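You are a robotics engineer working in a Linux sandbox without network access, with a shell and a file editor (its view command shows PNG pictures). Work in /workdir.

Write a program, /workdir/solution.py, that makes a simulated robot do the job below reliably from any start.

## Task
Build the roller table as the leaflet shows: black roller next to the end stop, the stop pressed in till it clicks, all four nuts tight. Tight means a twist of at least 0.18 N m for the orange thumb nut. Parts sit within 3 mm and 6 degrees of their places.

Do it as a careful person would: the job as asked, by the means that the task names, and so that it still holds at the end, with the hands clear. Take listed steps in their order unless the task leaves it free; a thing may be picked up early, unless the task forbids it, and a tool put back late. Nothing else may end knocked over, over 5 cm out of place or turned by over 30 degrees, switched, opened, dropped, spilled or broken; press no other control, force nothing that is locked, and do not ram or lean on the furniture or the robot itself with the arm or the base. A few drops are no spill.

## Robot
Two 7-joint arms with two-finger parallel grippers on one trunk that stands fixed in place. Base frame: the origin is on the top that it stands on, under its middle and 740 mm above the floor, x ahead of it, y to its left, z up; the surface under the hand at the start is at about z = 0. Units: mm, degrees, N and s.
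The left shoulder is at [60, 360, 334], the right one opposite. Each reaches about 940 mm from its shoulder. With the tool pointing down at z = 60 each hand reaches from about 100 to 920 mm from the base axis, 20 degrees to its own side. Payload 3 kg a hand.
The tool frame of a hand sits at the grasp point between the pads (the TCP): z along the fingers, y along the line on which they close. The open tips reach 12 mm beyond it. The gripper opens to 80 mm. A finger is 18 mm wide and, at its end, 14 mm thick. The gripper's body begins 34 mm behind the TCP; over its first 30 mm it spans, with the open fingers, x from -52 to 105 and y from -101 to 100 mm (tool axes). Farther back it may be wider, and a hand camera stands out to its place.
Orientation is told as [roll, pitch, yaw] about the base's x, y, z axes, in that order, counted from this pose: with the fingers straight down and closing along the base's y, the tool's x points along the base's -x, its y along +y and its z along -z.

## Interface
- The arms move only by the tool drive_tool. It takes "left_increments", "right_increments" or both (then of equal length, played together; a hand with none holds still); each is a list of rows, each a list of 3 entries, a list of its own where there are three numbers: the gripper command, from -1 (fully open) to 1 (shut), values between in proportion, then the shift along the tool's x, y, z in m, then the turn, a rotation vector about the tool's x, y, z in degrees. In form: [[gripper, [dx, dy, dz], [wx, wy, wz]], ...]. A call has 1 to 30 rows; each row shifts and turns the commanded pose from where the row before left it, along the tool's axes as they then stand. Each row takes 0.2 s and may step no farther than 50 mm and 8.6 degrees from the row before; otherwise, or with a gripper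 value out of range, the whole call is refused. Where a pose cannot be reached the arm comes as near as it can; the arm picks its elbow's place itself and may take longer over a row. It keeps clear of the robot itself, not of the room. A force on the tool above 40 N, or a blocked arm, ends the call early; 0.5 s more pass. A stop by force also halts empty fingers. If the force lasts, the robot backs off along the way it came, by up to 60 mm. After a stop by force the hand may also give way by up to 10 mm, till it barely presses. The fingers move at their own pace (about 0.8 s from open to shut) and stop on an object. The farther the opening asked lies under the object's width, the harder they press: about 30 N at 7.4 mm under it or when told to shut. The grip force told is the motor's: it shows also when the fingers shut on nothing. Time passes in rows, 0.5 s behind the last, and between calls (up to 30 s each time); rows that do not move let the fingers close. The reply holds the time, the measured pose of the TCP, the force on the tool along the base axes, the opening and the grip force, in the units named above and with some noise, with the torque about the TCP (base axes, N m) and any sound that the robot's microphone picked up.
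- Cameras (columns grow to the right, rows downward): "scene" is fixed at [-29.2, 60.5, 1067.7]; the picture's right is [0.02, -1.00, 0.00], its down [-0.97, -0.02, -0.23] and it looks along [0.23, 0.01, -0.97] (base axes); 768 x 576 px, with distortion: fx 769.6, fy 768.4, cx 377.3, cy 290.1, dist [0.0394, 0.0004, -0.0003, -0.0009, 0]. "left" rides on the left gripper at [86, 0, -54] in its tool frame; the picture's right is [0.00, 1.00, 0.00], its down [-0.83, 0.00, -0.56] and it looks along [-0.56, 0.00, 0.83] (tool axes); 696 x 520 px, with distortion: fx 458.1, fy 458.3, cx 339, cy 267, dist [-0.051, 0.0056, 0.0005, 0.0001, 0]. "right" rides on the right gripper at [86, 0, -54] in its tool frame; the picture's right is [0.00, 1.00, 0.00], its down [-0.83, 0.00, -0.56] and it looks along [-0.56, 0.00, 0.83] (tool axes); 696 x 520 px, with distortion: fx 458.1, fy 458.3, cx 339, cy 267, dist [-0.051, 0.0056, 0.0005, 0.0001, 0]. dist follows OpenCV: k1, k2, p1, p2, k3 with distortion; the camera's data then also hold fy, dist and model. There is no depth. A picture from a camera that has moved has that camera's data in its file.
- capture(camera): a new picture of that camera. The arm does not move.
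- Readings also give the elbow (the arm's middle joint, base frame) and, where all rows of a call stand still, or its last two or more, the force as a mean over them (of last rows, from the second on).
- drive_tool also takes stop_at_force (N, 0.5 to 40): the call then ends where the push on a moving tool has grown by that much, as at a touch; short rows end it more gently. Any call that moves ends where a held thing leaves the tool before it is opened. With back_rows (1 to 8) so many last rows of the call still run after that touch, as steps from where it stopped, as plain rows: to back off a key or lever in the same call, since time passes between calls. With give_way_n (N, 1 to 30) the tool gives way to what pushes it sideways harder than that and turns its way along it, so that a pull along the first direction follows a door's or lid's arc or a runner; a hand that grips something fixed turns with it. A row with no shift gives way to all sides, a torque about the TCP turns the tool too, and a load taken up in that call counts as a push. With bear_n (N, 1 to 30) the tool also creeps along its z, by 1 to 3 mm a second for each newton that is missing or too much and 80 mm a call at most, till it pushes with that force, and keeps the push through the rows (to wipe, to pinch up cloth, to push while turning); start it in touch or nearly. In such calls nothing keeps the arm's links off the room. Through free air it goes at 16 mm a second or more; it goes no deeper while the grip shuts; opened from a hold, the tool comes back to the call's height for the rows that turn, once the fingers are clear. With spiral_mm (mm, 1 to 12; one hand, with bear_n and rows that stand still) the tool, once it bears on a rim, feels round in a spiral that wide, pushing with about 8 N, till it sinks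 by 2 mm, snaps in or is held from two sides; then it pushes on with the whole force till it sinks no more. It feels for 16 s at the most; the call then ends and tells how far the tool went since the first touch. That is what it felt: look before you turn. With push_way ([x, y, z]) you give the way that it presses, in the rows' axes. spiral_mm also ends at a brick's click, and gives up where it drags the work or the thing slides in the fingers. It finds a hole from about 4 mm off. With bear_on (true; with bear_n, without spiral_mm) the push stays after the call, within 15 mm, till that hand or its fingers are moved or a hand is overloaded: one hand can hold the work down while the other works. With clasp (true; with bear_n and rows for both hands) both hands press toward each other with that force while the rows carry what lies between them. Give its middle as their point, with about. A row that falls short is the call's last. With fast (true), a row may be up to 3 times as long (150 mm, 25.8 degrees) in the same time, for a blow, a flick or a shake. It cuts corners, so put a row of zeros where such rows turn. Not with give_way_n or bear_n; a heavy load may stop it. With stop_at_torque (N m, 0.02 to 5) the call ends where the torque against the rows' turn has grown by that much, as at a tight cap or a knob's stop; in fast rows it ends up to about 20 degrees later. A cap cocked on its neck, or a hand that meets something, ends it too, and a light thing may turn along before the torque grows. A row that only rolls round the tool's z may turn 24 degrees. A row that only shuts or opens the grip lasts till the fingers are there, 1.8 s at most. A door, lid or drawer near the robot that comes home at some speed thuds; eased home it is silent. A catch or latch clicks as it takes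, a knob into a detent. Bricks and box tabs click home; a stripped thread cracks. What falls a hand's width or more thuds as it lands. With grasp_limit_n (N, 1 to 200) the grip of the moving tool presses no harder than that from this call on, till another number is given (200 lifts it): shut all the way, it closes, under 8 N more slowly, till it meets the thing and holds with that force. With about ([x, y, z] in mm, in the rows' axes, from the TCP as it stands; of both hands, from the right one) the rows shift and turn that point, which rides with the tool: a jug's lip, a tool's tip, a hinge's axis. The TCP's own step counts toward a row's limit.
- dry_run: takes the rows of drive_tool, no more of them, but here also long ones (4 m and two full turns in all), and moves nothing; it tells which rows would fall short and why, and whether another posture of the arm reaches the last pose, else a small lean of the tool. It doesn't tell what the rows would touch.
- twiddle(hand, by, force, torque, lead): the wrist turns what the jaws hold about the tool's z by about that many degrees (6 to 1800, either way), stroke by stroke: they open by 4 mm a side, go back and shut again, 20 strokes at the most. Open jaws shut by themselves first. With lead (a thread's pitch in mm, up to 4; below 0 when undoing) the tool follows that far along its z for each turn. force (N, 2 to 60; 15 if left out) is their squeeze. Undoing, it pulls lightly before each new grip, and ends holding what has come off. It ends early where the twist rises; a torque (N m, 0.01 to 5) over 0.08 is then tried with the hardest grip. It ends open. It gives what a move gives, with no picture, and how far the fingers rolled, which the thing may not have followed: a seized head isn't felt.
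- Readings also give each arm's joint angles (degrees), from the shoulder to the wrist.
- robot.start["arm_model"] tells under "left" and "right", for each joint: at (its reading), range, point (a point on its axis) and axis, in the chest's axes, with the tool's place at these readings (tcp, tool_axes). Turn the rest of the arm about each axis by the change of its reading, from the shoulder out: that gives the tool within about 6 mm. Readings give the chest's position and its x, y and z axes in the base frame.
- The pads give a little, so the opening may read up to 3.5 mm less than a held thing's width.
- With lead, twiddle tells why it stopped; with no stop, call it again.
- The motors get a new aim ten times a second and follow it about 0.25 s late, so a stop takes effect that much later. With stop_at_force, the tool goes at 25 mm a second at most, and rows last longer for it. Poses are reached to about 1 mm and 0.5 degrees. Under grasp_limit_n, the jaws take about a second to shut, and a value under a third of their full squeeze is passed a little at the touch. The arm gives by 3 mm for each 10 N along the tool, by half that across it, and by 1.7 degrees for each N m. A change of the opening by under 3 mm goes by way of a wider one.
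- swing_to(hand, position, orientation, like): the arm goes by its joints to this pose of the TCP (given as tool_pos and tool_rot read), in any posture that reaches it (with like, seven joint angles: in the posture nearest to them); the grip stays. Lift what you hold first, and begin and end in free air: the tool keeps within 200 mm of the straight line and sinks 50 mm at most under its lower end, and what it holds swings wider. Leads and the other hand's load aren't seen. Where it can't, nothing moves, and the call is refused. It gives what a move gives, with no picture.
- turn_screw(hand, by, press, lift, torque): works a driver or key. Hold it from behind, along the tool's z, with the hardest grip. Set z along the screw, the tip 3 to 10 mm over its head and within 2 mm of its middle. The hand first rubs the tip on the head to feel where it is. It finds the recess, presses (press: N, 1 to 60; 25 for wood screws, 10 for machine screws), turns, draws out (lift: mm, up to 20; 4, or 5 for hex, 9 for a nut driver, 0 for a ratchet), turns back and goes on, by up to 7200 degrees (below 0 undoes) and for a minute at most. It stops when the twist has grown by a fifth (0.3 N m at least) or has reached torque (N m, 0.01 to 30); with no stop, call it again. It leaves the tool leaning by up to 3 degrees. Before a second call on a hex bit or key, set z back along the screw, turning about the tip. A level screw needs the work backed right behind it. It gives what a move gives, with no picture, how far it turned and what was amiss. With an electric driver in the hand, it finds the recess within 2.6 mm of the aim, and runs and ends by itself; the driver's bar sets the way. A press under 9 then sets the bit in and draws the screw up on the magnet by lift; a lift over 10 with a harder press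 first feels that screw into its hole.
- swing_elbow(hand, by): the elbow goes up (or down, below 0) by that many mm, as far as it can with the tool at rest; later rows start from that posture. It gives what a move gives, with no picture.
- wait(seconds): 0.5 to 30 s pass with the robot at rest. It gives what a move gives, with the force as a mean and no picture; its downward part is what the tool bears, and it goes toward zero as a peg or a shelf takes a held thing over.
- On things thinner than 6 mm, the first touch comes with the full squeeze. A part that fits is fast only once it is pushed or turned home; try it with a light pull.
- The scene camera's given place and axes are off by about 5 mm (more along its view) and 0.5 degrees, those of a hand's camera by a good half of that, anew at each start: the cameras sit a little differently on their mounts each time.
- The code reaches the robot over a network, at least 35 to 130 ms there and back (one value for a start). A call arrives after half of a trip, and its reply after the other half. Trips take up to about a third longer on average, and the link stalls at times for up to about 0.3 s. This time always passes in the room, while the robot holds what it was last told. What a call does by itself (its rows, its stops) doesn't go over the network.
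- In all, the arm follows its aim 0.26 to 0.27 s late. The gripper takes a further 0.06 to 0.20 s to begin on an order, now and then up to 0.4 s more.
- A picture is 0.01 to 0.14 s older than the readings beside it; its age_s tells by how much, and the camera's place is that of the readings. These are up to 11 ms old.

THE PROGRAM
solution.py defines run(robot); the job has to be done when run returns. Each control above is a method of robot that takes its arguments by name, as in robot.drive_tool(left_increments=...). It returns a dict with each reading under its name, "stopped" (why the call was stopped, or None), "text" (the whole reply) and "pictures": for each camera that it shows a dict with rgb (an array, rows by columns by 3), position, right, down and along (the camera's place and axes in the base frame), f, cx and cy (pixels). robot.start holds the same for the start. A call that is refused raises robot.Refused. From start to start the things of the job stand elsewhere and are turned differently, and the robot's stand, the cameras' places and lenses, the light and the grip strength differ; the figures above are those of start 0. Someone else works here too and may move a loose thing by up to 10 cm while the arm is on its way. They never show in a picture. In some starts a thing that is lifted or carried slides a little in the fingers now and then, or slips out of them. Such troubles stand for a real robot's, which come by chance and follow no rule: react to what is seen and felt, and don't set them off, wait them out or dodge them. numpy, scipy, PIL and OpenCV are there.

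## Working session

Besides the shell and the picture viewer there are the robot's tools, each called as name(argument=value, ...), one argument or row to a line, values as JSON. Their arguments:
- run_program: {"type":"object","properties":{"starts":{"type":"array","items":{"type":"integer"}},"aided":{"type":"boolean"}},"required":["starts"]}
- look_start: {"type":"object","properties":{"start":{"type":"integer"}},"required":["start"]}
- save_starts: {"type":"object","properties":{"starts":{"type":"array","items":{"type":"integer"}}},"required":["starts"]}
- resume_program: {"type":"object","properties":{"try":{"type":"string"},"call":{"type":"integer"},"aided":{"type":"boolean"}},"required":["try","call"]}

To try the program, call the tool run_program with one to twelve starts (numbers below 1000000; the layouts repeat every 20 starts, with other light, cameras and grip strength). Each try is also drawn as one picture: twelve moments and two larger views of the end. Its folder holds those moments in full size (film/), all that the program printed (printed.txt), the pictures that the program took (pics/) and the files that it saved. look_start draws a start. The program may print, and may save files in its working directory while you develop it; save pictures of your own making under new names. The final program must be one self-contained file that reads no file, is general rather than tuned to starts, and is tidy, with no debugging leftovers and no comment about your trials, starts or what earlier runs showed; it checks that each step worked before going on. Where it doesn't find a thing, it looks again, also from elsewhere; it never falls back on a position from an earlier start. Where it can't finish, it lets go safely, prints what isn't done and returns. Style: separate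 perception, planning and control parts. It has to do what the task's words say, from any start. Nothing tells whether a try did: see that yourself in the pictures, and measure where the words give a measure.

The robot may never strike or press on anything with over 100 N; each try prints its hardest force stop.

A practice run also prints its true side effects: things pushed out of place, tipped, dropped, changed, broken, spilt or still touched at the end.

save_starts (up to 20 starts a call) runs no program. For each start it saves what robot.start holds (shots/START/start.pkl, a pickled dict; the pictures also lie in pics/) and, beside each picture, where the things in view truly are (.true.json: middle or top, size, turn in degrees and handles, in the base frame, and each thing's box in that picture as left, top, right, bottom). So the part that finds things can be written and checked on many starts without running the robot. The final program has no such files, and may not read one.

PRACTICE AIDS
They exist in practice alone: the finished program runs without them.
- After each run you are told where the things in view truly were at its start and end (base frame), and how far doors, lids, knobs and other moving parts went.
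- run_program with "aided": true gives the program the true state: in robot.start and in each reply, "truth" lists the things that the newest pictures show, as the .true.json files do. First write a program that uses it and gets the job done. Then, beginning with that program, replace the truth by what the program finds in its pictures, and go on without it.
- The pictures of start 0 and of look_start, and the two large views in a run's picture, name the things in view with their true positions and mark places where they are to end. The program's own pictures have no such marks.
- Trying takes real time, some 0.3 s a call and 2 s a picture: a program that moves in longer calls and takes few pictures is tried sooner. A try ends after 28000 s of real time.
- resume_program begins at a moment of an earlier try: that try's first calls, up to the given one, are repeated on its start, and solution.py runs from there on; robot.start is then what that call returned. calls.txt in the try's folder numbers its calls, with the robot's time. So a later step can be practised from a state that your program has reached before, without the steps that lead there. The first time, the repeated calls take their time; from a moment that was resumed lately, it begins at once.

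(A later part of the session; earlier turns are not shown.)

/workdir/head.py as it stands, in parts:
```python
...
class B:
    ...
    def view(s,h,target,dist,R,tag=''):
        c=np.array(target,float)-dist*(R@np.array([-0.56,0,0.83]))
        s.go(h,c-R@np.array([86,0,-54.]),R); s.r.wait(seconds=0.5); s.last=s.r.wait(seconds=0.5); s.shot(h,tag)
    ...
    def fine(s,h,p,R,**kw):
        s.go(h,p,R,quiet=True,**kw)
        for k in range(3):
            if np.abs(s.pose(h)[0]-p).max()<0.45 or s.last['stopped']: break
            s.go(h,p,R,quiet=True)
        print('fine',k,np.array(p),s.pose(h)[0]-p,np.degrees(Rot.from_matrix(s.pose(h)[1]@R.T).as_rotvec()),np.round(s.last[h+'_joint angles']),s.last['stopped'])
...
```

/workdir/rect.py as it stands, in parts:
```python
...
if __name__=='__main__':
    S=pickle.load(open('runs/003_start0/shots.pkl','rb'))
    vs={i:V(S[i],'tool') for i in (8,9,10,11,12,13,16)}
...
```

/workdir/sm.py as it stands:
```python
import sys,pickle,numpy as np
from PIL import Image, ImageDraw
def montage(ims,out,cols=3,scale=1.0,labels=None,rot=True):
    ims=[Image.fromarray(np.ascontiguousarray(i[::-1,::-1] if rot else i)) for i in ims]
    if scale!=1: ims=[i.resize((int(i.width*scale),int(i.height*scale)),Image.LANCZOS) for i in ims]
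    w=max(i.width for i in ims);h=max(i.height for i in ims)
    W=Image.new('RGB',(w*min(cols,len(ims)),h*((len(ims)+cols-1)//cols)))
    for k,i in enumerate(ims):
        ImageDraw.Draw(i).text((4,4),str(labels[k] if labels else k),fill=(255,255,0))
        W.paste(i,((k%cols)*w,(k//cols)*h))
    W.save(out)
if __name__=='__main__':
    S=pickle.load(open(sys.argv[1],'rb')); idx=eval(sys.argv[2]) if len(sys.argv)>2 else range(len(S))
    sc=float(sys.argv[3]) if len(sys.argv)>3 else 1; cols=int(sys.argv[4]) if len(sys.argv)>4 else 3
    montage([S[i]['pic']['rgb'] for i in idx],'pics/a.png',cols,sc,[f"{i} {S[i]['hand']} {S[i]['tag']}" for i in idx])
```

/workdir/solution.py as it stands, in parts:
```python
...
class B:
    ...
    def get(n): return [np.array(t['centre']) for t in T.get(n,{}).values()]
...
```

run_program(
  starts=[2,4,6,8,9,10,12],
  aided=true,
)

```text
start 2: the program ran to its end; ended at 44 s after 41 calls; force stops 0; side effects: none; picture: runs/007_start2/film.png
truly, at the start (base frame, mm): roller table frame middle [251.0, 135.0, 36.0], turned -83.0 degrees; silver roller middle [257.0, 548.0, 21.0], turned -90.0 degrees; silver roller middle [256.0, 484.0, 21.0], turned -90.0 degrees; silver roller middle [256.0, 420.0, 21.0], turned -90.0 degrees; silver roller middle [256.0, 356.0, 21.0], turned -90.0 degrees; silver roller middle [230.0, -76.0, 21.0], turned -90.0 degrees; black brake roller middle [230.0, -136.0, 21.0], turned -90.0 degrees; purple guide rail middle [322.0, 451.0, 14.0], turned -90.0 degrees; purple guide rail middle [329.0, -176.0, 14.0], turned -90.0 degrees; orange thumb nut middle [205.0, -231.0, 16.0], turned -90.0 degrees; orange thumb nut middle [205.0, -286.0, 16.0], turned -90.0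 degrees; orange thumb nut middle [261.0, -231.0, 16.0], turned -90.0 degrees; orange thumb nut middle [261.0, -286.0, 16.0], turned -90.0 degrees; pink end stop middle [233.0, -182.0, 33.0], turned -90.0 degrees; leaflet middle [535.0, 199.0, 133.0], turned -79.0 degrees; left parts board of the roller table middle [256.0, 452.0, 8.0], turned -90.0 degrees
truly, at the end (base frame, mm): roller table frame middle [251.0, 135.0, 36.0], turned -83.0 degrees; silver roller middle [257.0, 548.0, 21.0], turned -90.0 degrees; silver roller middle [256.0, 484.0, 21.0], turned -90.0 degrees; silver roller middle [256.0, 420.0, 21.0], turned -90.0 degrees; silver roller middle [256.0, 356.0, 21.0], turned -90.0 degrees; silver roller middle [230.0, -76.0, 21.0], turned -90.0 degrees; black brake roller middle [230.0, -136.0, 21.0], turned -90.0 degrees; purple guide rail middle [322.0, 451.0, 14.0], turned -90.0 degrees; purple guide rail middle [329.0, -176.0, 14.0], turned -90.0 degrees; orange thumb nut middle [205.0, -231.0, 16.0], turned -90.0 degrees; orange thumb nut middle [205.0, -286.0, 16.0], turned -90.0 degrees; orange thumb nut middle [261.0, -231.0, 16.0], turned -90.0 degrees; orange thumb nut middle [261.0, -286.0, 16.0], turned -90.0 degrees; pink end stop middle [233.0, -182.0, 33.0], turned -90.0 degrees; right parts board of the roller table middle [263.0, -176.0, 8.0], turned -90.0 degrees; left parts board of the roller table middle [256.0, 452.0, 8.0], turned -90.0 degrees

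start 4: the program ran to its end; ended at 42 s after 41 calls; force stops 0; side effects: none; picture: runs/007_start4/film.png
truly, at the start (base frame, mm): roller table frame middle [265.0, 123.0, 36.0], turned -93.0 degrees; silver roller middle [288.0, 544.0, 21.0], turned -100.0 degrees; silver roller middle [278.0, 481.0, 21.0], turned -100.0 degrees; silver roller middle [267.0, 418.0, 21.0], turned -100.0 degrees; silver roller middle [256.0, 355.0, 21.0], turned -100.0 degrees; silver roller middle [246.0, -76.0, 21.0], turned -92.0 degrees; black brake roller middle [244.0, -136.0, 21.0], turned -92.0 degrees; purple guide rail middle [337.0, 438.0, 14.0], turned -100.0 degrees; purple guide rail middle [341.0, -180.0, 14.0], turned -92.0 degrees; orange thumb nut middle [216.0, -230.0, 16.0], turned -92.0 degrees; orange thumb nut middle [214.0, -285.0, 16.0], turned -92.0 degrees; orange thumb nut middle [272.0, -232.0, 16.0], turned -92.0 degrees; orange thumb nut middle [270.0, -287.0, 16.0], turned -92.0 degrees; pink end stop middle [245.0, -182.0, 33.0], turned -92.0 degrees; leaflet middle [505.0, 78.0, 133.0], turned -92.0 degrees; left parts board of the roller table middle [272.0, 450.0, 8.0], turned -100.0 degrees
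truly, at the end (base frame, mm): roller table frame middle [265.0, 123.0, 36.0], turned -93.0 degrees; silver roller middle [288.0, 544.0, 21.0], turned -100.0 degrees; silver roller middle [278.0, 481.0, 21.0], turned -100.0 degrees; silver roller middle [267.0, 418.0, 21.0], turned -100.0 degrees; silver roller middle [256.0, 355.0, 21.0], turned -100.0 degrees; silver roller middle [246.0, -76.0, 21.0], turned -92.0 degrees; black brake roller middle [244.0, -136.0, 21.0], turned -92.0 degrees; purple guide rail middle [337.0, 438.0, 14.0], turned -100.0 degrees; purple guide rail middle [341.0, -180.0, 14.0], turned -92.0 degrees; orange thumb nut middle [216.0, -230.0, 16.0], turned -92.0 degrees; orange thumb nut middle [214.0, -285.0, 16.0], turned -92.0 degrees; orange thumb nut middle [272.0, -232.0, 16.0], turned -92.0 degrees; orange thumb nut middle [270.0, -287.0, 16.0], turned -92.0 degrees; pink end stop middle [245.0, -182.0, 33.0], turned -92.0 degrees; right parts board of the roller table middle [276.0, -178.0, 8.0], turned -92.0 degrees; left parts board of the roller table middle [272.0, 450.0, 8.0], turned -100.0 degrees

start 6: the program ran to its end; ended at 42 s after 41 calls; force stops 0; side effects: none; picture: runs/007_start6/film.png
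truly, at the start (base frame, mm): roller table frame middle [310.0, 143.0, 36.0], turned -94.0 degrees; silver roller middle [283.0, 543.0, 21.0], turned -88.0 degrees; silver roller middle [286.0, 479.0, 21.0], turned -88.0 degrees; silver roller middle [289.0, 415.0, 21.0], turned -88.0 degrees; silver roller middle [292.0, 351.0, 21.0], turned -88.0 degrees; silver roller middle [230.0, -76.0, 21.0], turned -90.0 degrees; black brake roller middle [230.0, -136.0, 21.0], turned -90.0 degrees; purple guide rail middle [353.0, 450.0, 14.0], turned -88.0 degrees; purple guide rail middle [329.0, -176.0, 14.0], turned -90.0 degrees; orange thumb nut middle [205.0, -231.0, 16.0], turned -90.0 degrees; orange thumb nut middle [205.0, -286.0, 16.0], turned -90.0 degrees; orange thumb nut middle [261.0, -231.0, 16.0], turned -90.0 degrees; orange thumb nut middle [261.0, -286.0, 16.0], turned -90.0 degrees; pink end stop middle [233.0, -182.0, 33.0], turned -90.0 degrees; leaflet middle [502.0, 85.0, 133.0], turned -89.0 degrees
truly, at the end (base frame, mm): roller table frame middle [310.0, 143.0, 36.0], turned -94.0 degrees; silver roller middle [283.0, 543.0, 21.0], turned -88.0 degrees; silver roller middle [286.0, 479.0, 21.0], turned -88.0 degrees; silver roller middle [289.0, 415.0, 21.0], turned -88.0 degrees; silver roller middle [292.0, 351.0, 21.0], turned -88.0 degrees; silver roller middle [230.0, -76.0, 21.0], turned -90.0 degrees; black brake roller middle [230.0, -136.0, 21.0], turned -90.0 degrees; purple guide rail middle [353.0, 450.0, 14.0], turned -88.0 degrees; purple guide rail middle [329.0, -176.0, 14.0], turned -90.0 degrees; orange thumb nut middle [205.0, -231.0, 16.0], turned -90.0 degrees; orange thumb nut middle [205.0, -286.0, 16.0], turned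 -90.0 degrees; orange thumb nut middle [261.0, -231.0, 16.0], turned -90.0 degrees; orange thumb nut middle [261.0, -286.0, 16.0], turned -90.0 degrees; pink end stop middle [233.0, -182.0, 33.0], turned -90.0 degrees; right parts board of the roller table middle [263.0, -176.0, 8.0], turned -90.0 degrees; left parts board of the roller table middle [288.0, 447.0, 8.0], turned -88.0 degrees

start 8: the program ran to its end; ended at 44 s after 41 calls; force stops 0; side effects: none; picture: runs/007_start8/film.png
truly, at the start (base frame, mm): roller table frame middle [296.0, 133.0, 36.0], turned -104.0 degrees; silver roller middle [256.0, 484.0, 21.0], turned -86.0 degrees; silver roller middle [260.0, 420.0, 21.0], turned -86.0 degrees; silver roller middle [264.0, 356.0, 21.0], turned -86.0 degrees; silver roller middle [230.0, -76.0, 21.0], turned -90.0 degrees; black brake roller middle [230.0, -136.0, 21.0], turned -90.0 degrees; purple guide rail middle [324.0, 456.0, 14.0], turned -86.0 degrees; purple guide rail middle [329.0, -176.0, 14.0], turned -90.0 degrees; orange thumb nut middle [205.0, -231.0, 16.0], turned -90.0 degrees; orange thumb nut middle [205.0, -286.0, 16.0], turned -90.0 degrees; orange thumb nut middle [261.0, -231.0, 16.0], turned -90.0 degrees; orange thumb nut middle [261.0, -286.0, 16.0], turned -90.0 degrees; pink end stop middle [233.0, -182.0, 33.0], turned -90.0 degrees; leaflet middle [517.0, 216.0, 133.0], turned -88.0 degrees; right parts board of the roller table middle [263.0, -176.0, 8.0], turned -90.0 degrees; left parts board of the roller table middle [258.0, 452.0, 8.0], turned -86.0 degrees
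truly, at the end (base frame, mm): roller table frame middle [296.0, 133.0, 36.0], turned -104.0 degrees; silver roller middle [252.0, 547.0, 21.0], turned -86.0 degrees; silver roller middle [256.0, 484.0, 21.0], turned -86.0 degrees; silver roller middle [260.0, 420.0, 21.0], turned -86.0 degrees; silver roller middle [264.0, 356.0, 21.0], turned -86.0 degrees; silver roller middle [230.0, -76.0, 21.0], turned -90.0 degrees; black brake roller middle [230.0, -136.0, 21.0], turned -90.0 degrees; purple guide rail middle [324.0, 456.0, 14.0], turned -86.0 degrees; purple guide rail middle [329.0, -176.0, 14.0], turned -90.0 degrees; orange thumb nut middle [205.0, -231.0, 16.0], turned -90.0 degrees; orange thumb nut middle [205.0, -286.0, 16.0], turned -90.0 degrees; orange thumb nut middle [261.0, -231.0, 16.0], turned -90.0 degrees; orange thumb nut middle [261.0, -286.0, 16.0], turned -90.0 degrees; pink end stop middle [233.0, -182.0, 33.0], turned -90.0 degrees; right parts board of the roller table middle [263.0, -176.0, 8.0], turned -90.0 degrees; left parts board of the roller table middle [258.0, 452.0, 8.0], turned -86.0 degrees

start 9: the program ran to its end; ended at 42 s after 41 calls; force stops 0; side effects: none; picture: runs/007_start9/film.png
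truly, at the start (base frame, mm): roller table frame middle [272.0, 133.0, 36.0], turned -79.0 degrees; silver roller middle [300.0, 553.0, 21.0], turned -93.0 degrees; silver roller middle [297.0, 489.0, 21.0], turned -93.0 degrees; silver roller middle [294.0, 425.0, 21.0], turned -93.0 degrees; silver roller middle [291.0, 361.0, 21.0], turned -93.0 degrees; silver roller middle [230.0, -76.0, 21.0], turned -90.0 degrees; black brake roller middle [230.0, -136.0, 21.0], turned -90.0 degrees; purple guide rail middle [361.0, 454.0, 14.0], turned -93.0 degrees; purple guide rail middle [329.0, -176.0, 14.0], turned -90.0 degrees; orange thumb nut middle [205.0, -231.0, 16.0], turned -90.0 degrees; orange thumb nut middle [205.0, -286.0, 16.0], turned -90.0 degrees; orange thumb nut middle [261.0, -231.0, 16.0], turned -90.0 degrees; orange thumb nut middle [261.0, -286.0, 16.0], turned -90.0 degrees; pink end stop middle [233.0, -182.0, 33.0], turned -90.0 degrees; leaflet middle [508.0, 17.0, 133.0], turned -98.0 degrees; left parts board of the roller table middle [295.0, 457.0, 8.0], turned -93.0 degrees
truly, at the end (base frame, mm): roller table frame middle [272.0, 133.0, 36.0], turned -79.0 degrees; silver roller middle [300.0, 553.0, 21.0], turned -93.0 degrees; silver roller middle [297.0, 489.0, 21.0], turned -93.0 degrees; silver roller middle [294.0, 425.0, 21.0], turned -93.0 degrees; silver roller middle [291.0, 361.0, 21.0], turned -93.0 degrees; silver roller middle [230.0, -76.0, 21.0], turned -90.0 degrees; black brake roller middle [230.0, -136.0, 21.0], turned -90.0 degrees; purple guide rail middle [361.0, 454.0, 14.0], turned -93.0 degrees; purple guide rail middle [329.0, -176.0, 14.0], turned -90.0 degrees; orange thumb nut middle [205.0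, -231.0, 16.0], turned -90.0 degrees; orange thumb nut middle [205.0, -286.0, 16.0], turned -90.0 degrees; orange thumb nut middle [261.0, -231.0, 16.0], turned -90.0 degrees; orange thumb nut middle [261.0, -286.0, 16.0], turned -90.0 degrees; pink end stop middle [233.0, -182.0, 33.0], turned -90.0 degrees; right parts board of the roller table middle [263.0, -176.0, 8.0], turned -90.0 degrees; left parts board of the roller table middle [295.0, 457.0, 8.0], turned -93.0 degrees

start 10: the program ran to its end; ended at 45 s after 41 calls; force stops 0; side effects: none; picture: runs/007_start10/film.png
truly, at the start (base frame, mm): roller table frame middle [258.0, 140.0, 36.0], turned -93.0 degrees; silver roller middle [273.0, 545.0, 21.0], turned -96.0 degrees; silver roller middle [266.0, 482.0, 21.0], turned -96.0 degrees; silver roller middle [259.0, 418.0, 21.0], turned -96.0 degrees; silver roller middle [252.0, 355.0, 21.0], turned -96.0 degrees; silver roller middle [230.0, -76.0, 21.0], turned -90.0 degrees; black brake roller middle [230.0, -136.0, 21.0], turned -90.0 degrees; purple guide rail middle [328.0, 443.0, 14.0], turned -96.0 degrees; purple guide rail middle [329.0, -176.0, 14.0], turned -90.0 degrees; orange thumb nut middle [205.0, -231.0, 16.0], turned -90.0 degrees; orange thumb nut middle [205.0, -286.0, 16.0], turned -90.0 degrees; orange thumb nut middle [261.0, -231.0, 16.0], turned -90.0 degrees; orange thumb nut middle [261.0, -286.0, 16.0], turned -90.0 degrees; pink end stop middle [233.0, -182.0, 33.0], turned -90.0 degrees; leaflet middle [514.0, 212.0, 133.0], turned -86.0 degrees; second window handle middle [779.0, -394.0, 607.0], turned to 0.0 degrees (shut 0.0, open 90.0)
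truly, at the end (base frame, mm): roller table frame middle [258.0, 140.0, 36.0], turned -93.0 degrees; silver roller middle [273.0, 545.0, 21.0], turned -96.0 degrees; silver roller middle [266.0, 482.0, 21.0], turned -96.0 degrees; silver roller middle [259.0, 418.0, 21.0], turned -96.0 degrees; silver roller middle [252.0, 355.0, 21.0], turned -96.0 degrees; silver roller middle [230.0, -76.0, 21.0], turned -90.0 degrees; black brake roller middle [230.0, -136.0, 21.0], turned -90.0 degrees; purple guide rail middle [328.0, 443.0, 14.0], turned -96.0 degrees; purple guide rail middle [329.0, -176.0, 14.0], turned -90.0 degrees; orange thumb nut middle [205.0, -231.0, 16.0], turned -90.0 degrees; orange thumb nut middle [205.0, -286.0, 16.0], turned -90.0 degrees; orange thumb nut middle [261.0, -231.0, 16.0], turned -90.0 degrees; orange thumb nut middle [261.0, -286.0, 16.0], turned -90.0 degrees; pink end stop middle [233.0, -182.0, 33.0], turned -90.0 degrees; right parts board of the roller table middle [263.0, -176.0, 8.0], turned -90.0 degrees; left parts board of the roller table middle [263.0, 450.0, 8.0], turned -96.0 degrees
truly, parts that move: second window handle turns from 0 (shut) to 90 (open) degrees: 0 at the start, 0 to 0 on the way, 0 at the end

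start 12: the program ran to its end; ended at 45 s after 41 calls; force stops 0; side effects: none; picture: runs/007_start12/film.png
truly, at the start (base frame, mm): roller table frame middle [280.0, 127.0, 36.0], turned -85.0 degrees; silver roller middle [251.0, 480.0, 21.0], turned -76.0 degrees; silver roller middle [266.0, 417.0, 21.0], turned -76.0 degrees; silver roller middle [281.0, 355.0, 21.0], turned -76.0 degrees; silver roller middle [230.0, -76.0, 21.0], turned -90.0 degrees; black brake roller middle [230.0, -136.0, 21.0], turned -90.0 degrees; purple guide rail middle [322.0, 464.0, 14.0], turned -76.0 degrees; purple guide rail middle [329.0, -176.0, 14.0], turned -90.0 degrees; orange thumb nut middle [205.0, -231.0, 16.0], turned -90.0 degrees; orange thumb nut middle [205.0, -286.0, 16.0], turned -90.0 degrees; orange thumb nut middle [261.0, -231.0, 16.0], turned -90.0 degrees; orange thumb nut middle [261.0, -286.0, 16.0], turned -90.0 degrees; pink end stop middle [233.0, -182.0, 33.0], turned -90.0 degrees; leaflet middle [504.0, 232.0, 133.0], turned -93.0 degrees; right parts board of the roller table middle [263.0, -176.0, 8.0], turned -90.0 degrees
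truly, at the end (base frame, mm): roller table frame middle [280.0, 127.0, 36.0], turned -85.0 degrees; silver roller middle [235.0, 542.0, 21.0], turned -76.0 degrees; silver roller middle [251.0, 480.0, 21.0], turned -76.0 degrees; silver roller middle [266.0, 417.0, 21.0], turned -76.0 degrees; silver roller middle [281.0, 355.0, 21.0], turned -76.0 degrees; silver roller middle [230.0, -76.0, 21.0], turned -90.0 degrees; black brake roller middle [230.0, -136.0, 21.0], turned -90.0 degrees; purple guide rail middle [322.0, 464.0, 14.0], turned -76.0 degrees; purple guide rail middle [329.0, -176.0, 14.0], turned -90.0 degrees; orange thumb nut middle [205.0, -231.0, 16.0], turned -90.0 degrees; orange thumb nut middle [205.0, -286.0, 16.0], turned -90.0 degrees; orange thumb nut middle [261.0, -231.0, 16.0], turned -90.0 degrees; orange thumb nut middle [261.0, -286.0, 16.0], turned -90.0 degrees; pink end stop middle [233.0, -182.0, 33.0], turned -90.0 degrees; right parts board of the roller table middle [263.0, -176.0, 8.0], turned -90.0 degrees; left parts board of the roller table middle [258.0, 448.0, 8.0], turned -76.0 degrees
```

```bash
cd /workdir; python3 - <<'E'
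import pickle
from sm import montage
ims=[];lab=[]
for s in (6,8,10,12):
    S=pickle.load(open(f'runs/007_start{s}/shots.pkl','rb'))
    for i in (0,1,2,8,13): ims.append(S[i]['pic']['rgb']); lab.append(f"{s} {i} {S[i]['tag']}")
print(len(S),type(S[0]['truth']))
montage(ims,'pics/a.png',5,0.55,lab)
E
```

```text
17 <class 'list'>
```

View /workdir/pics/a.png

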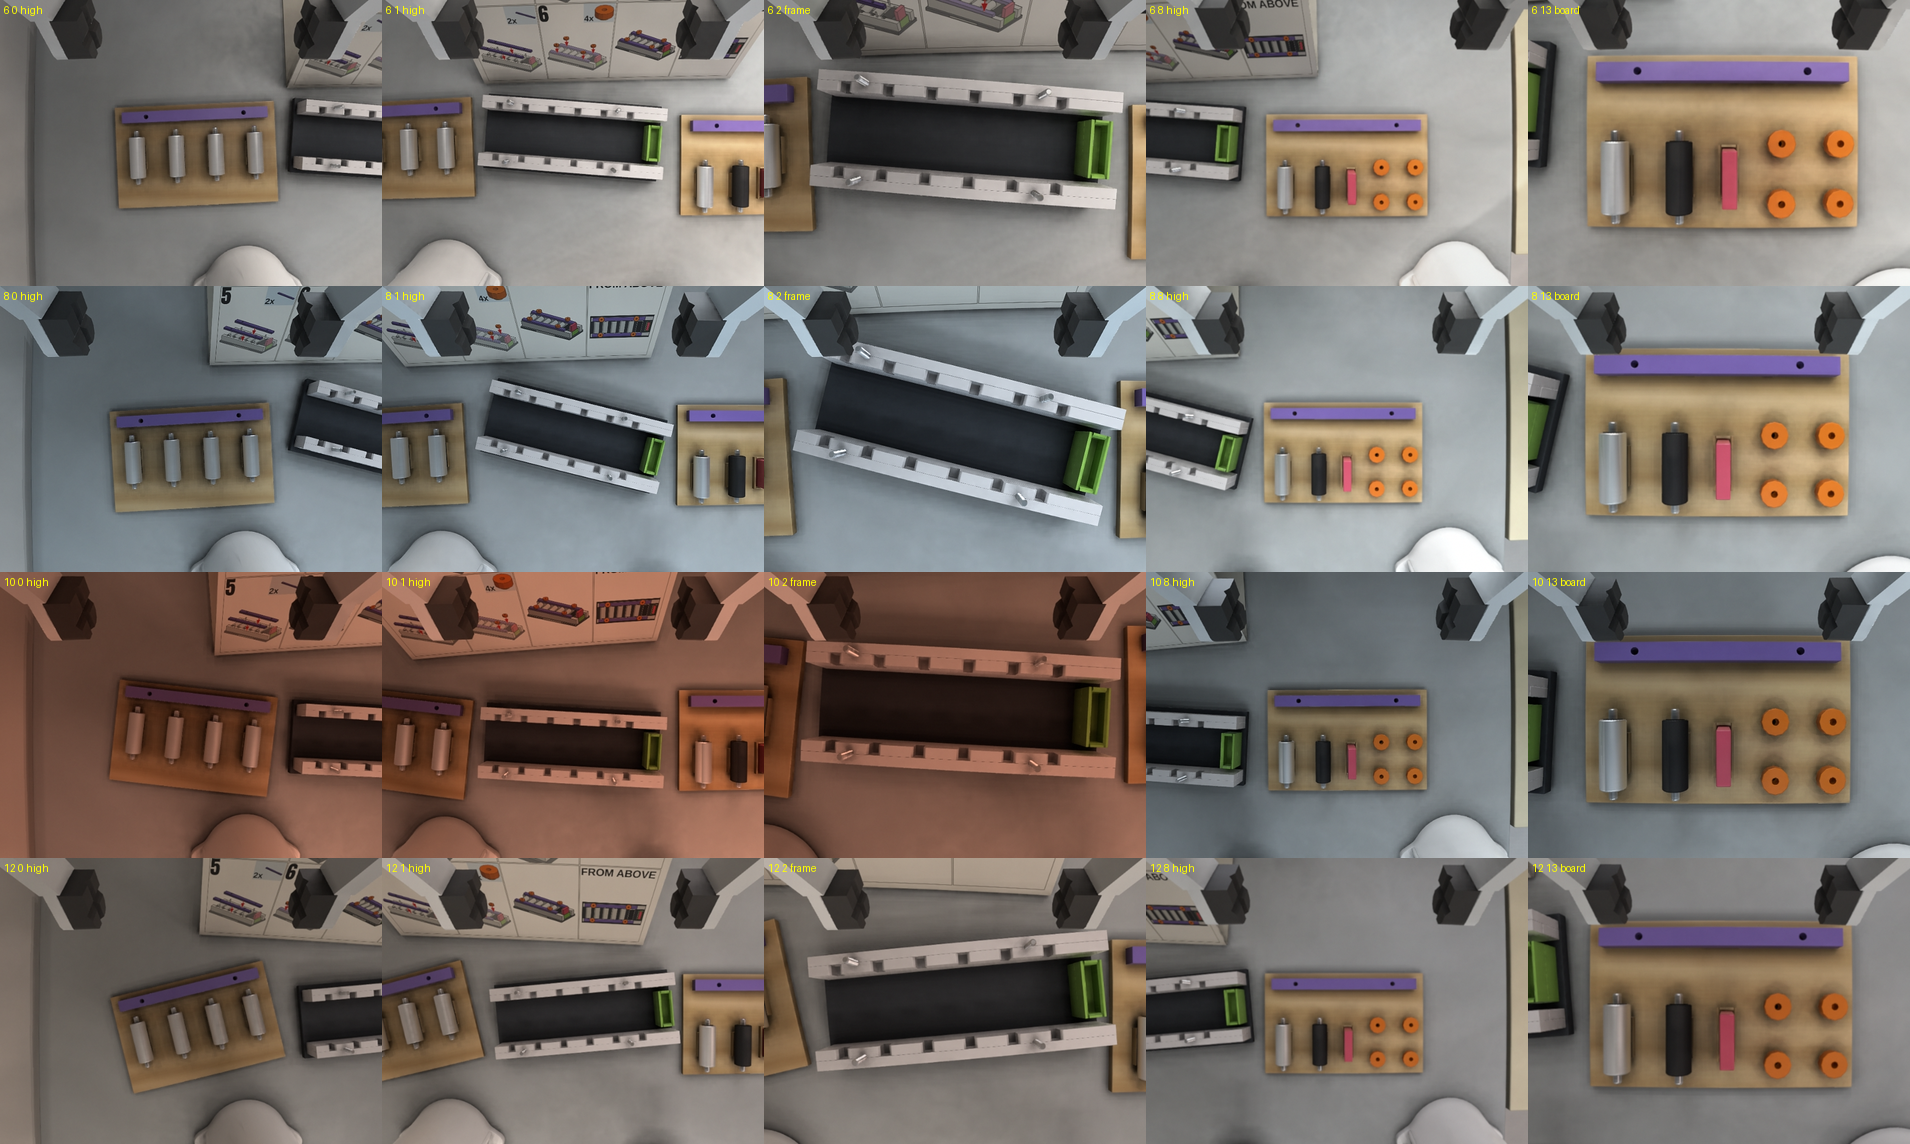

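```bash
mkdir -p /workdir/src; cd /workdir; cat > src/p1_base.py <<'E'
"""Builds the roller table: end stop, black roller, five silver rollers, two rails, four nuts.

The file has five parts: geometry, the things' shapes, perception, planning and control,
followed by the job itself.  Lengths are in mm and angles in degrees; a pose is a 4 x 4 matrix.
"""
import itertools
from dataclasses import dataclass

import cv2
import numpy as np
from scipy import ndimage
from scipy.spatial.transform import Rotation

# ======================================================================================
# Geometry
# ======================================================================================

X, Y, Z = np.eye(3)
inv = np.linalg.inv
norm = np.linalg.norm


def turn(axis, degrees):
    return cv2.Rodrigues(np.radians(degrees) * np.asarray(axis, float))[0]


def pose(position=(0, 0, 0), rotation=None):
    result = np.eye(4)
    result[:3, 3] = position
    if rotation is not None:
        result[:3, :3] = rotation
    return result


def at(x, y, z, yaw=0.0):
    return pose((x, y, z), turn(Z, yaw))


def spin(axis, degrees):
    return pose(rotation=turn(axis, degrees))


def apply(place, points):
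    return np.asarray(points) @ place[:3, :3].T + place[:3, 3]


def nudged(place, change):
    """The pose shifted along and turned about its own axes by six numbers."""
    return place @ pose(change[:3], turn(change[3:], 1))


def change_between(a, b):
    """The six numbers that nudge pose a to pose b."""
    step = inv(a) @ b
    return np.r_[step[:3, 3], Rotation.from_matrix(step[:3, :3]).as_rotvec(degrees=True)]


def raised(place, height):
    return pose(height * Z) @ place


def yaw_of(place):
    return np.degrees(np.arctan2(place[1, 0], place[0, 0]))


def unit(vectors):
    return vectors / np.maximum(norm(vectors, axis=-1, keepdims=True), 1e-9)


def sights_blocked(eye, points, blocks, grow):
    """Tells for each point whether the way from the eye to it passes through a block."""
    way = points - eye
    way = np.where(np.abs(way) < 1e-9, 1e-9, way)[:, None]
    a, b = (blocks[:, 0] - grow - eye) / way, (blocks[:, 1] + grow - eye) / way
    enter, leave = np.minimum(a, b).max(2), np.maximum(a, b).min(2)
    return ((enter < leave) & (enter < 1) & (leave > 0)).any(1)


def gaps_to(points, blocks):
    """Each point's distance from the nearest block."""
    outside = np.maximum(blocks[:, 0] - points[:, None], points[:, None] - blocks[:, 1])
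    return (norm(np.maximum(outside, 0), axis=2) + np.minimum(outside.max(2), 0)).min(1)

E
cat > src/p2_shapes.py <<'E'

# ======================================================================================
# Shapes.  Each thing has x along its length and z up; the fingers close along its y.
# ======================================================================================

class Shape:
    """A thing's edges, round sides and bulk, in its own axes."""

    def __init__(self, name, paint=None, rest=0.0, width=0.0):
        self.name, self.paint = name, paint
        self.rest = rest                    # height of the origin over what the thing lies on
        self.width = width                  # between the fingers
        self.edges = np.zeros((0, 4, 3))    # point, tangent and the normals of both faces
        self.blocks = np.zeros((0, 2, 3))   # lowest and highest corner
        self.drums = []                     # axis number, from, to, radius, middle
        self.skin = np.zeros((0, 2, 3))     # point and normal where the paint shows

    def add_edge(self, points, tangents, one_face, other_face):
        rows = np.stack(np.broadcast_arrays(points, tangents, one_face, other_face), axis=1)
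        self.edges = np.concatenate([self.edges, rows])

    def line(self, a, b, one_face, other_face=None, step=4.0):
        a, b = np.array(a, float), np.array(b, float)
        count = max(2, int(norm(b - a) / step))
        points = a + np.outer((np.arange(count) + 1) / (count + 1), b - a)
        self.add_edge(points, unit(b - a), one_face, one_face if other_face is None else other_face)

    def ring(self, middle, cap, radius, count=32, rim=True):
        """A circle on a flat face with normal cap; a rim can also be seen from the side."""
        first = np.roll(cap, 1)
        angles = 2 * np.pi * (np.arange(count) + 0.5) / count
        out = np.outer(np.cos(angles), first) + np.outer(np.sin(angles), np.cross(cap, first))
        self.add_edge(middle + radius * out, np.cross(cap, out), cap, out if rim else cap)

    def block(self, low, high):
        self.blocks = np.concatenate([self.blocks, [np.sort([low, high], axis=0)]])

    def drum(self, axis, start, end, radius, middle=(0, 0, 0)):
        self.drums.append((axis, start, end, radius, np.array(middle, float)))

    def painted(self, points, normals):
        rows = np.stack(np.broadcast_arrays(np.array(points, float), normals), axis=1)
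        self.skin = np.concatenate([self.skin, rows])

    def cuboid(self, half, step):
        half, axes = np.array(half, float), np.eye(3)
        self.block(-half, half)
        for i, s, t in itertools.product(range(3), (-1, 1), (-1, 1)):
            a, b = s * axes[i - 1], t * axes[i - 2]
            middle = (a + b) * half
            self.line(middle - half * axes[i], middle + half * axes[i], a, b, min(step, half[i] / 3))
            self.painted([a * half + 0.4 * b * half + k * half * axes[i] for k in (-0.5, 0, 0.5)], a)

    def outline(self, eye):
        """Points and tangents of all edges and round sides that show from the eye."""
        points, tangents, one_face, other_face = self.edges.transpose(1, 0, 2)
        sight = unit(eye - points)
        shown = np.maximum((sight * one_face).sum(1), (sight * other_face).sum(1)) > 0.1
        points, tangents = [points[shown]], [tangents[shown]]
        for axis, start, end, radius, middle in self.drums:
            along = np.eye(3)[axis]
            away = (eye - middle) * (1 - along)
            share = radius / max(norm(away), 1e-6)
            if share < 0.6:
                steps = np.linspace(start, end, max(3, int((end - start) / 2.5)) + 2)[1:-1]
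                for side in (-1, 1):
                    out = share * unit(away) + side * np.sqrt(1 - share ** 2) * np.cross(along, unit(away))
                    points.append(middle + radius * out + np.outer(steps, along))
                    tangents.append(np.tile(along, (len(steps), 1)))
        points, tangents = np.vstack(points), np.vstack(tangents)
        shown = ~self.hides(eye, points, -0.35)
        return points[shown], tangents[shown]

    def hides(self, eye, points, grow):
        """Tells for each point whether this thing, grown all round, covers it from the eye."""
        hidden = np.zeros(len(points), bool)
        if len(self.blocks):
            hidden |= sights_blocked(eye, points, self.blocks, grow)
        way = points - eye
        for axis, start, end, radius, middle in self.drums:
            across = 1 - np.eye(3)[axis]
            offset, flat = (eye - middle) * across, way * across
            square = np.maximum((flat ** 2).sum(1), 1e-9)
            nearest = -(flat @ offset) / square
            half = np.sqrt(np.maximum(nearest ** 2 - (offset @ offset - (radius + grow) ** 2) / square, 0))
            ends = (np.array([[start - grow], [end + grow]]) - eye[axis]) / (way[:, axis] + 1e-9)
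            enter, leave = np.maximum(nearest - half, ends.min(0)), np.minimum(nearest + half, ends.max(0))
            hidden |= (enter < leave) & (enter < 1) & (leave > 0)
        return hidden

    def gaps(self, points):
        """Each point's distance from the thing."""
        gaps = gaps_to(points, self.blocks) if len(self.blocks) else np.full(len(points), np.inf)
        for axis, start, end, radius, middle in self.drums:
            beside = norm((points - middle) * (1 - np.eye(3)[axis]), axis=1) - radius
            beyond = np.maximum(start - points[:, axis], points[:, axis] - end)
            outside = np.hypot(np.maximum(beside, 0), np.maximum(beyond, 0))
            gaps = np.minimum(gaps, outside + np.minimum(np.maximum(beside, beyond), 0))
        return gaps


SLOTS = (100, 60, 20, -20, -60, -100)       # along the frame, the first next to the end stop
STUD_X, STUD_Y, STUD_TOP = 80, 44, 71
WALL_TOP, RAIL_TOP, SOCKET_X = 50, 62, 142
BOARD_TOP, CRADLE_TOP = 8, 16
LEAFLET_LEAN = 30


def frame_shape():
    shape = Shape("frame", "green")
    shape.block((-131.5, -62.5, 0), (158.5, 62.5, 14))
    shape.block((SOCKET_X - 10.4, -27.4, 0), (SOCKET_X + 10.4, 27.4, 43))
    shape.line((-131.5, -34, 14), (-131.5, 34, 14), Z, -X)
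    slots = np.sort(SLOTS)
    for s in (-1, 1):
        shape.block((-126, s * 44.6, 0), (157, s * 54, WALL_TOP))
        shape.block((-126, s * 35, 0), (157, s * 54, 37.3))
        shape.line((-126, s * 54, WALL_TOP), (157, s * 54, WALL_TOP), Z, s * Y, 6)
        shape.line((-126, s * 54, 14), (157, s * 54, 14), s * Y, step=9)
        shape.line((-126, s * 35, 14), (125, s * 35, 14), -s * Y, step=9)
        shape.line((-131.5, s * 62.5, 3), (158.5, s * 62.5, 3), s * Y, step=12)
        for a, b in zip(np.r_[-126, slots + 6.2], np.r_[slots - 6.2, 157]):
            shape.block((a, s * 35, 0), (b, s * 54, WALL_TOP))
            shape.line((a, s * 35, WALL_TOP), (b, s * 35, WALL_TOP), Z, -s * Y)
        for x in slots:
            shape.line((x - 4, s * 44.6, WALL_TOP), (x + 4, s * 44.6, WALL_TOP), Z, -s * Y)
            for k in (-1, 1):
                shape.line((x + k * 6.2, s * 35, WALL_TOP), (x + k * 6.2, s * 44.6, WALL_TOP), Z, step=3)
                shape.line((x + k * 4.4, s * 35, 48.2), (x + k * 4.4, s * 44.6, 48.2), unit(Z - k * X), step=3)
                shape.line((x + k * 4.4, s * 35, 37.3), (x + k * 4.4, s * 35, 48.2), -s * Y, step=3)
        for k, x in ((-1, -126), (1, 157)):
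            shape.line((x, s * 35, WALL_TOP), (x, s * 54, WALL_TOP), Z, k * X, 2.5)
            shape.line((x, s * 54, 14), (x, s * 54, WALL_TOP), s * Y, k * X)
            shape.line((x, s * 35, 14), (x, s * 35, WALL_TOP), -s * Y, k * X, 6)
            shape.drum(2, WALL_TOP, STUD_TOP - 1, 3, (k * STUD_X, s * STUD_Y, 0))
        shape.line((SOCKET_X + s * 10.4, -27.4, 44), (SOCKET_X + s * 10.4, 27.4, 44), Z, s * X)
        shape.line((SOCKET_X - 8, s * 27.4, 44), (SOCKET_X + 8, s * 27.4, 44), Z, s * Y)
        shape.painted([(SOCKET_X + s * 9, y, 44) for y in (-20, -10, 0, 10, 20)], Z)
    return shape


def roller_shape(paint):
    shape = Shape(paint + " roller", paint, rest=12.5, width=25)
    shape.drum(0, -32, 32, 12.5)
    for s in (-1, 1):
        shape.drum(0, *sorted((s * 32, s * 43)), 4)
        shape.ring(s * 32.6 * X, s * X, 12.0, 40)
        shape.ring(s * 43.3 * X, s * X, 3.7, 16)
    for out in (turn(X, angle) @ Z for angle in range(0, 360, 30)):
        shape.painted([12.5 * out + x * X for x in (-24, -12, 0, 12, 24)], out)
    return shape


def stop_shape():
    shape = Shape("end stop", "pink", rest=25, width=12)
    shape.cuboid((23, 6, 25), 3)
    return shape


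def rail_shape():
    shape = Shape("rail", "purple", rest=6, width=18)
    shape.cuboid((120, 9, 6), 5)
    for x, z in itertools.product((-STUD_X, STUD_X), (-1, 1)):
        shape.ring(x * X + 6 * z * Z, z * Z, 3.9, 20, rim=False)
    return shape


def nut_shape():
    shape = Shape("nut", "orange", rest=10, width=25.5)
    shape.drum(2, -5, 5, 12.8)
    shape.ring(5 * Z, Z, 12.8, 48)
    shape.ring(-5 * Z, -Z, 12.8, 48)
    shape.ring(5 * Z, Z, 3.4, 20, rim=False)
    for out in (turn(Z, angle) @ X for angle in range(0, 360, 30)):
        shape.painted([9 * out + 5 * Z], Z)
        shape.painted([12.6 * out], out)
    return shape


FRAME, STOP, RAIL, NUT = frame_shape(), stop_shape(), rail_shape(), nut_shape()
BLACK, SILVER = roller_shape("black"), roller_shape("silver")

E
cat > src/p3_see.py <<'E'

# ======================================================================================
# Perception
# ======================================================================================

CAMERA_TILT = 34.2
CAMERA_MOUNT = pose((86, 0, -54), turn(Y, -CAMERA_TILT) @ turn(Z, 90))

# Range of log(red / green) and log(blue / green) of each paint under white light.
PAINTS = {
    "green": ((-0.9, -0.12), (-2.5, -0.45)),
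    "pink": ((0.55, 2.5), (0.0, 1.0)),
    "purple": ((0.05, 0.7), (0.33, 1.5)),
    "orange": ((0.5, 1.6), (-3.5, -0.7)),
    "silver": ((-0.16, 0.16), (-0.25, 0.18)),
    "black": ((-0.3, 0.3), (-0.4, 0.4)),
}


@dataclass(eq=False)
class Thing:
    shape: Shape
    place: np.ndarray

    @property
    def middle(self):
        return self.place[:3, 3]


@dataclass
class Fit:
    place: np.ndarray
    support: float      # share of the edge points that should show and do
    count: int          # edge points that should show
    doubt: np.ndarray   # standard error along and about the thing's axes


class Camera:
    """What is known of one hand camera: how it sits on the tool, and what grey looks like to it."""

    def __init__(self):
        self.mount = CAMERA_MOUNT
        self.grey = None


class View:
    """One picture with the pose of the tool that took it."""

    def __init__(self, picture, camera, tool, gap):
        self.camera, self.tool = camera, tool
        self.focal = np.array([picture["f"], picture.get("fy", picture["f"])])
        self.centre = np.array([picture["cx"], picture["cy"]])
        self.lens = np.array(picture.get("dist", np.zeros(5)), float)
        image = cv2.GaussianBlur(np.asarray(picture["rgb"], np.float32), (0, 0), 0.7)
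        if camera.grey is None:
            camera.grey = np.median(image[::4, ::4].reshape(-1, 3), axis=0)
        self.image = image * np.float32(120 / camera.grey)
        self.size = np.array(image.shape[1::-1])
        self.fingers = np.array([np.sort([np.array(low) * (1, s, 1), np.array(high) * (1, s, 1)], axis=0)
                                 for s in (-1, 1) for low, high in (
                                     ((-10, gap / 2, -14), (10, gap / 2 + 15, 12.5)),
                                     ((-12, gap / 2 + 7, -60), (12, gap / 2 + 32, -3)))])

    @property
    def place(self):
        return self.tool @ self.camera.mount

    def project(self, points):
        seen = apply(inv(self.place), points)
        x, y = (seen[:, :2] / np.maximum(seen[:, 2:], 1)).T
        k1, k2, p1, p2, k3 = self.lens
        r = np.minimum(x * x + y * y, 2)
        gain = 1 + r * (k1 + r * (k2 + r * k3))
        bent = np.c_[x * gain + 2 * p1 * x * y + p2 * (r + 2 * x * x),
                     y * gain + 2 * p2 * x * y + p1 * (r + 2 * y * y)]
        return bent * self.focal + self.centre

    def ground(self, pixels, height):
        """Where the sights through these pixels meet the level plane at that height."""
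        flat = (np.array(pixels, float).reshape(-1, 1, 2) - self.centre) / self.focal
        flat = cv2.undistortPoints(flat, np.eye(3), self.lens).reshape(-1, 2)
        ways = np.c_[flat, np.ones(len(flat))] @ self.place[:3, :3].T
        eye = self.place[:3, 3]
        return eye + ways * ((height - eye[2]) / np.minimum(ways[:, 2:], -0.05))

    def shows(self, points, others=()):
        """Tells for each point whether it is in the picture and not behind a finger or a thing."""
        pixels, eye = self.project(points), self.place[:3, 3]
        shown = (pixels > 5).all(1) & (pixels < self.size - 6).all(1)
        shown &= (points - eye) @ self.place[:3, 2] > 20
        shown &= ~sights_blocked(self.camera.mount[:3, 3], apply(inv(self.tool), points), self.fingers, 1.0)
        for thing in others:
            back = inv(thing.place)
            shown[shown] &= ~thing.shape.hides(apply(back, eye), apply(back, points[shown]), 1.0)
        return shown

    def colours(self, pixels):
        pixels = np.float32(pixels)
        return cv2.remap(self.image, pixels[..., 0], pixels[..., 1], cv2.INTER_CUBIC,
                         borderMode=cv2.BORDER_REPLICATE)


def has_paint(colours, paint):
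    red, green, blue = np.moveaxis(np.log(np.maximum(colours, 0) + 3), -1, 0)
    (red_low, red_high), (blue_low, blue_high) = PAINTS[paint]
    good = (red_low < red - green) & (red - green < red_high)
    good &= (blue_low < blue - green) & (blue - green < blue_high)
    if paint == "black":
        return good & (colours.mean(-1) < 62)
    return good & (colours.max(-1) > (62 if paint == "silver" else 25))


def paint_share(thing, view, others=()):
    """The share of the thing's visible skin that has its paint; None if too little shows."""
    points = apply(thing.place, thing.shape.skin[:, 0])
    normals = thing.shape.skin[:, 1] @ thing.place[:3, :3].T
    shown = ((unit(view.place[:3, 3] - points) * normals).sum(1) > 0.4) & view.shows(points, others)
    if shown.sum() < 3:
        return None
    return has_paint(view.colours(view.project(points[shown])[None]), thing.shape.paint).mean()


class EdgeScan:
    """The picture's edges across the outline that a thing would have at a guessed pose."""

    def __init__(self, shape, place, view, others, spread, extra):
        points, tangents = shape.outline(apply(inv(place), view.place[:3, 3]))
        shown = view.shows(apply(place, points), others)
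        points, tangents = points[shown], tangents[shown]
        pixels = view.project(apply(place, points))
        along = view.project(apply(place, points + 0.1 * tangents)) - pixels
        long_enough = norm(along, axis=1) > 0.02
        self.points, self.pixels, along = points[long_enough], pixels[long_enough], unit(along[long_enough])
        self.view, self.place, self.across = view, place, np.c_[-along[:, 1], along[:, 0]]
        self.slopes = np.stack([self.moved(nudged(place, 0.01 * d)) / 0.01 for d in np.eye(6)], axis=1)
        reach = min(60, np.ceil((np.abs(self.slopes) @ spread).max(initial=0) + extra))
        self.offsets = np.arange(-reach - 1, reach + 1.1, 0.5)
        self.peaks = self.fine = np.zeros((0, len(self.offsets)))
        if len(self.points):
            line = self.pixels[:, None] + self.offsets[:, None] * self.across[:, None]
            profile = sum(view.colours(line + k * along[:, None]) for k in (-2, 0, 2)) / 3
            steep = norm(np.gradient(profile, axis=1), axis=2) * 2
            steep *= np.sqrt(120 / (np.abs(profile).mean(2) + 20))
            before, after = np.roll(steep, 1, axis=1), np.roll(steep, -1, axis=1)
            peak = (steep >= before) & (steep > after)
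            peak[:, :2] = peak[:, -2:] = False
            self.peaks = np.where(peak, steep ** 2 / (steep ** 2 + 5.0 ** 2), 0)
            self.fine = self.offsets + 0.25 * (before - after) / np.minimum(before - 2 * steep + after, -1e-6)
            self.steep = np.where(peak, steep, 0)

    def moved(self, place):
        """How far each outline point moves across its edge if the thing is at that pose."""
        return ((self.view.project(apply(place, self.points)) - self.pixels) * self.across).sum(1)

    def votes(self, changes, blur):
        """How much edge lies under the outline after each of these changes of pose."""
        if not len(self.points):
            return np.zeros(len(changes))
        steps = np.arange(-int(2 * blur), int(2 * blur) + 1)
        near = ndimage.grey_dilation(self.peaks, structure=-(steps[None] / (2.0 * blur)) ** 2)
        near = np.maximum(near, 0)
        near[:, [0, -1]] = 0
        column = np.rint(2 * (changes @ self.slopes.T - self.offsets[0])).astype(int)
        return near[np.arange(len(near)), np.clip(column, 0, near.shape[1] - 1)].sum(1)

    def matches(self, width):
        """Offset and weight of the edge that best belongs to each outline point."""
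        if not len(self.points):
            return np.zeros(0), np.zeros(0)
        rows = np.arange(len(self.points))
        best = (np.sqrt(self.steep) * np.exp(-0.5 * (self.offsets / width) ** 2)).argmax(1)
        offsets = self.fine[rows, best]
        return offsets, self.peaks[rows, best] / (1 + (offsets / (0.5 * width)) ** 2)


def coarse_fit(shape, guess, views, spread, others=()):
    """The pose on a grid round the guess whose outline meets the most edges, and their share."""
    scans = [EdgeScan(shape, guess, view, others, spread, 3) for view in views]
    slopes = np.vstack([scan.slopes for scan in scans])
    if len(slopes) < 8:
        return guess, 0.0
    travel = np.percentile(np.abs(slopes), 85, axis=0) * spread
    blur = 1.5
    while np.prod(2 * np.ceil(travel / blur) + 1) > 4000:
        blur *= 1.2
    grids = [np.linspace(-s, s, 2 * int(np.ceil(t / blur)) + 1) if t else [0] for s, t in zip(spread, travel)]
    changes = np.array(list(itertools.product(*grids)))
    share = sum(scan.votes(changes, blur) for scan in scans) / len(slopes)
    best = np.argmax(share - 0.02 * ((changes / np.maximum(spread, 1e-6)) ** 2).sum(1))
    return nudged(guess, changes[best]), share[best]


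def fit(shape, guess, views, spread, others=()):
    """Lays the shape's outline on the pictures' edges.

    spread tells how far the thing may be from the guess, along and about its own axes.
    """
    spread = np.array(spread, float)
    place, _ = coarse_fit(shape, guess, views, spread, others)
    trust = np.diag(0.6 / np.maximum(spread, 1e-4))
    for width in (2.5, 1.8, 1.3, 1.3):
        scans = [EdgeScan(shape, place, view, others, 0 * spread, 2 * width) for view in views]
        offsets, weights = np.hstack([scan.matches(width) for scan in scans])
        root = np.sqrt(weights)
        rows = np.vstack([np.vstack([scan.slopes for scan in scans]) * root[:, None], trust])
        wanted = np.r_[offsets * root, trust @ change_between(place, guess)]
        place = nudged(place, np.linalg.lstsq(rows, wanted, rcond=None)[0])
    support = np.mean(weights > 0.25) if len(weights) else 0.0
    return Fit(place, support, len(weights), np.sqrt(np.diag(inv(rows.T @ rows))))

E
cat > dv.py <<'E'
"""dev helpers: load the parts as one module, and make views from saved shots"""
import glob,pickle,sys
import numpy as np
np.set_printoptions(precision=2,suppress=True,linewidth=200)
src=''.join(open(f).read() for f in sorted(glob.glob('/workdir/src/p*.py')))
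open('/tmp/sol_dev.py','w').write(src); sys.path.insert(0,'/tmp')
from sol_dev import *
from sm import montage
def views(path,cams=None):
    S=pickle.load(open(path,'rb')); cams=cams or {'left':Camera(),'right':Camera()}; V=[]
    for s in S:
        v=View(s['pic'],cams[s['hand']],pose(*s['pose']),s['gap']); v.rgb=s['pic']['rgb']; v.tag=s['tag']; v.hand=s['hand']; v.truth=s.get('truth'); V.append(v)
    return V,cams
def draw(v,things,others=(),scale=1.5,crop=False):
    im=cv2.resize(np.clip(v.image,0,255).astype(np.uint8),None,fx=scale,fy=scale,interpolation=cv2.INTER_CUBIC); A=[]
    for t in things:
        P,_=t.shape.outline(apply(inv(t.place),v.place[:3,3])); P=apply(t.place,P); P=P[v.shows(P,[o for o in others if o is not t])]
        for p in (v.project(P)+0.5)*scale-0.5:
            x,y=np.round(p).astype(int); im[y:y+1+(scale<3),x:x+1+(scale<3)]=(0,255,255); A.append((x,y))
    if crop and A:
        a=np.maximum(np.min(A,0)-25,0);b=np.max(A,0)+25; im=im[a[1]:b[1],a[0]:b[0]]
    return im
E
cat > t1.py <<'E'
from dv import *
import time
cams={'left':Camera(),'right':Camera()}
V3,_=views('runs/003_start0/shots.pkl',cams)
cams['left'].mount=nudged(CAMERA_MOUNT,np.array([2.67,.39,2.09,.12,-.03,.01]))
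cams['left'].grey=np.array([125,122,118.])
V,_=views('runs/005_start0/shots.pkl',cams)
print(CAMERA_MOUNT)
F0=at(296.75,124.16+15.5,0,-90.37); ims=[]
for i,shape,held in ((2,BLACK,(0,0,8.3)),(6,SILVER,(0,0,8.3)),(10,SILVER,None),(17,RAIL,(-4,0,8.5)),(21,NUT,(0,0,4)),(22,NUT,(0,0,4))):
    v=V[i]; t0=time.time()
    g=v.tool@pose(held,turn(X,180)) if held else v.tool@pose((0,0,0),turn(X,180)@turn(Y,30))@pose((0,0,-11))
    if not held and abs(g[2,0])>.1: g=v.tool@pose((0,0,0),turn(X,180)@turn(Y,-30))@pose((0,0,-11))
    h=fit(shape,g,[v],(3,.3,1,0,3,0)); H=Thing(shape,h.place); oth=[H]
    if shape is NUT: oth.append(Thing(RAIL,F0@at(0,-44,56)))
    f=fit(FRAME,F0,[v],(4,4,0,0,0,2),oth)
    print(i,shape.name,change_between(g,h.place),round(h.support,2),h.count,h.doubt,'| frame',change_between(F0,f.place),round(f.support,2),f.count,f.doubt,'in frame',(inv(f.place)@h.place)[:3,3],round(time.time()-t0,2))
    ims.append(draw(v,[H,Thing(FRAME,f.place)],oth,1))
montage(ims,'pics/a.png',3)
E
python3 t1.py
```

```text
[[  0.    -0.83  -0.56  86.  ]
 [  1.     0.     0.     0.  ]
 [  0.    -0.56   0.83 -54.  ]
 [  0.     0.     0.     1.  ]]
2 black roller [ 1.17 -0.3   0.49  0.   -2.26 -0.  ] 0.65 80 [0.18 0.04 0.29 0.   0.35 0.  ] | frame [-0.14 -0.11 -0.    0.    0.   -0.01] 0.86 153 [0.04 0.08 0.   0.   0.   0.04] in frame [99.31 -0.92 57.5 ] 0.06
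6 silver roller [ 0.12 -0.18  0.57 -0.   -2.56  0.  ] 0.74 80 [0.15 0.04 0.23 0.   0.29 0.  ] | frame [ 0.2  -0.14 -0.    0.   -0.   -0.02] 0.9 184 [0.03 0.04 0.   0.   0.   0.03] in frame [60.39  0.51 59.27] 0.05
10 silver roller [ 0.19 -0.17 -0.49 -0.   -2.41 -0.  ] 0.81 64 [0.09 0.05 0.46 0.   0.33 0.  ] | frame [ 0.56 -0.04  0.   -0.   -0.   -0.08] 0.89 123 [0.05 0.04 0.   0.   0.   0.04] in frame [18.86 -0.26 57.41] 0.04
17 rail [-0.12 -0.28 -0.09  0.    0.16 -0.  ] 0.92 49 [0.09 0.03 0.46 0.   0.43 0.  ] | frame [ 1.44 -0.33  0.   -0.   -0.   -0.14] 0.66 99 [0.1  0.05 0.   0.   0.   0.08] in frame [ -1.38 -43.59  81.8 ] 0.03
21 nut [ 0.31 -0.15  0.29  0.   -1.93  0.  ] 0.82 74 [0.38 0.06 0.23 0.   0.34 0.  ] | frame [ 1.49 -0.17 -0.    0.    0.   -0.12] 0.83 155 [0.06 0.06 0.   0.   0.   0.04] in frame [ 78.   -44.52  86.69] 0.04
22 nut [-0.4  -0.19 -0.06  0.   -0.09 -0.  ] 0.85 71 [0.39 0.07 0.24 0.   0.33 0.  ] | frame [ 1.42  0.06 -0.    0.    0.   -0.09] 0.82 134 [0.07 0.08 0.   0.   0.   0.05] in frame [ 78.91 -43.27  80.14] 0.04
```

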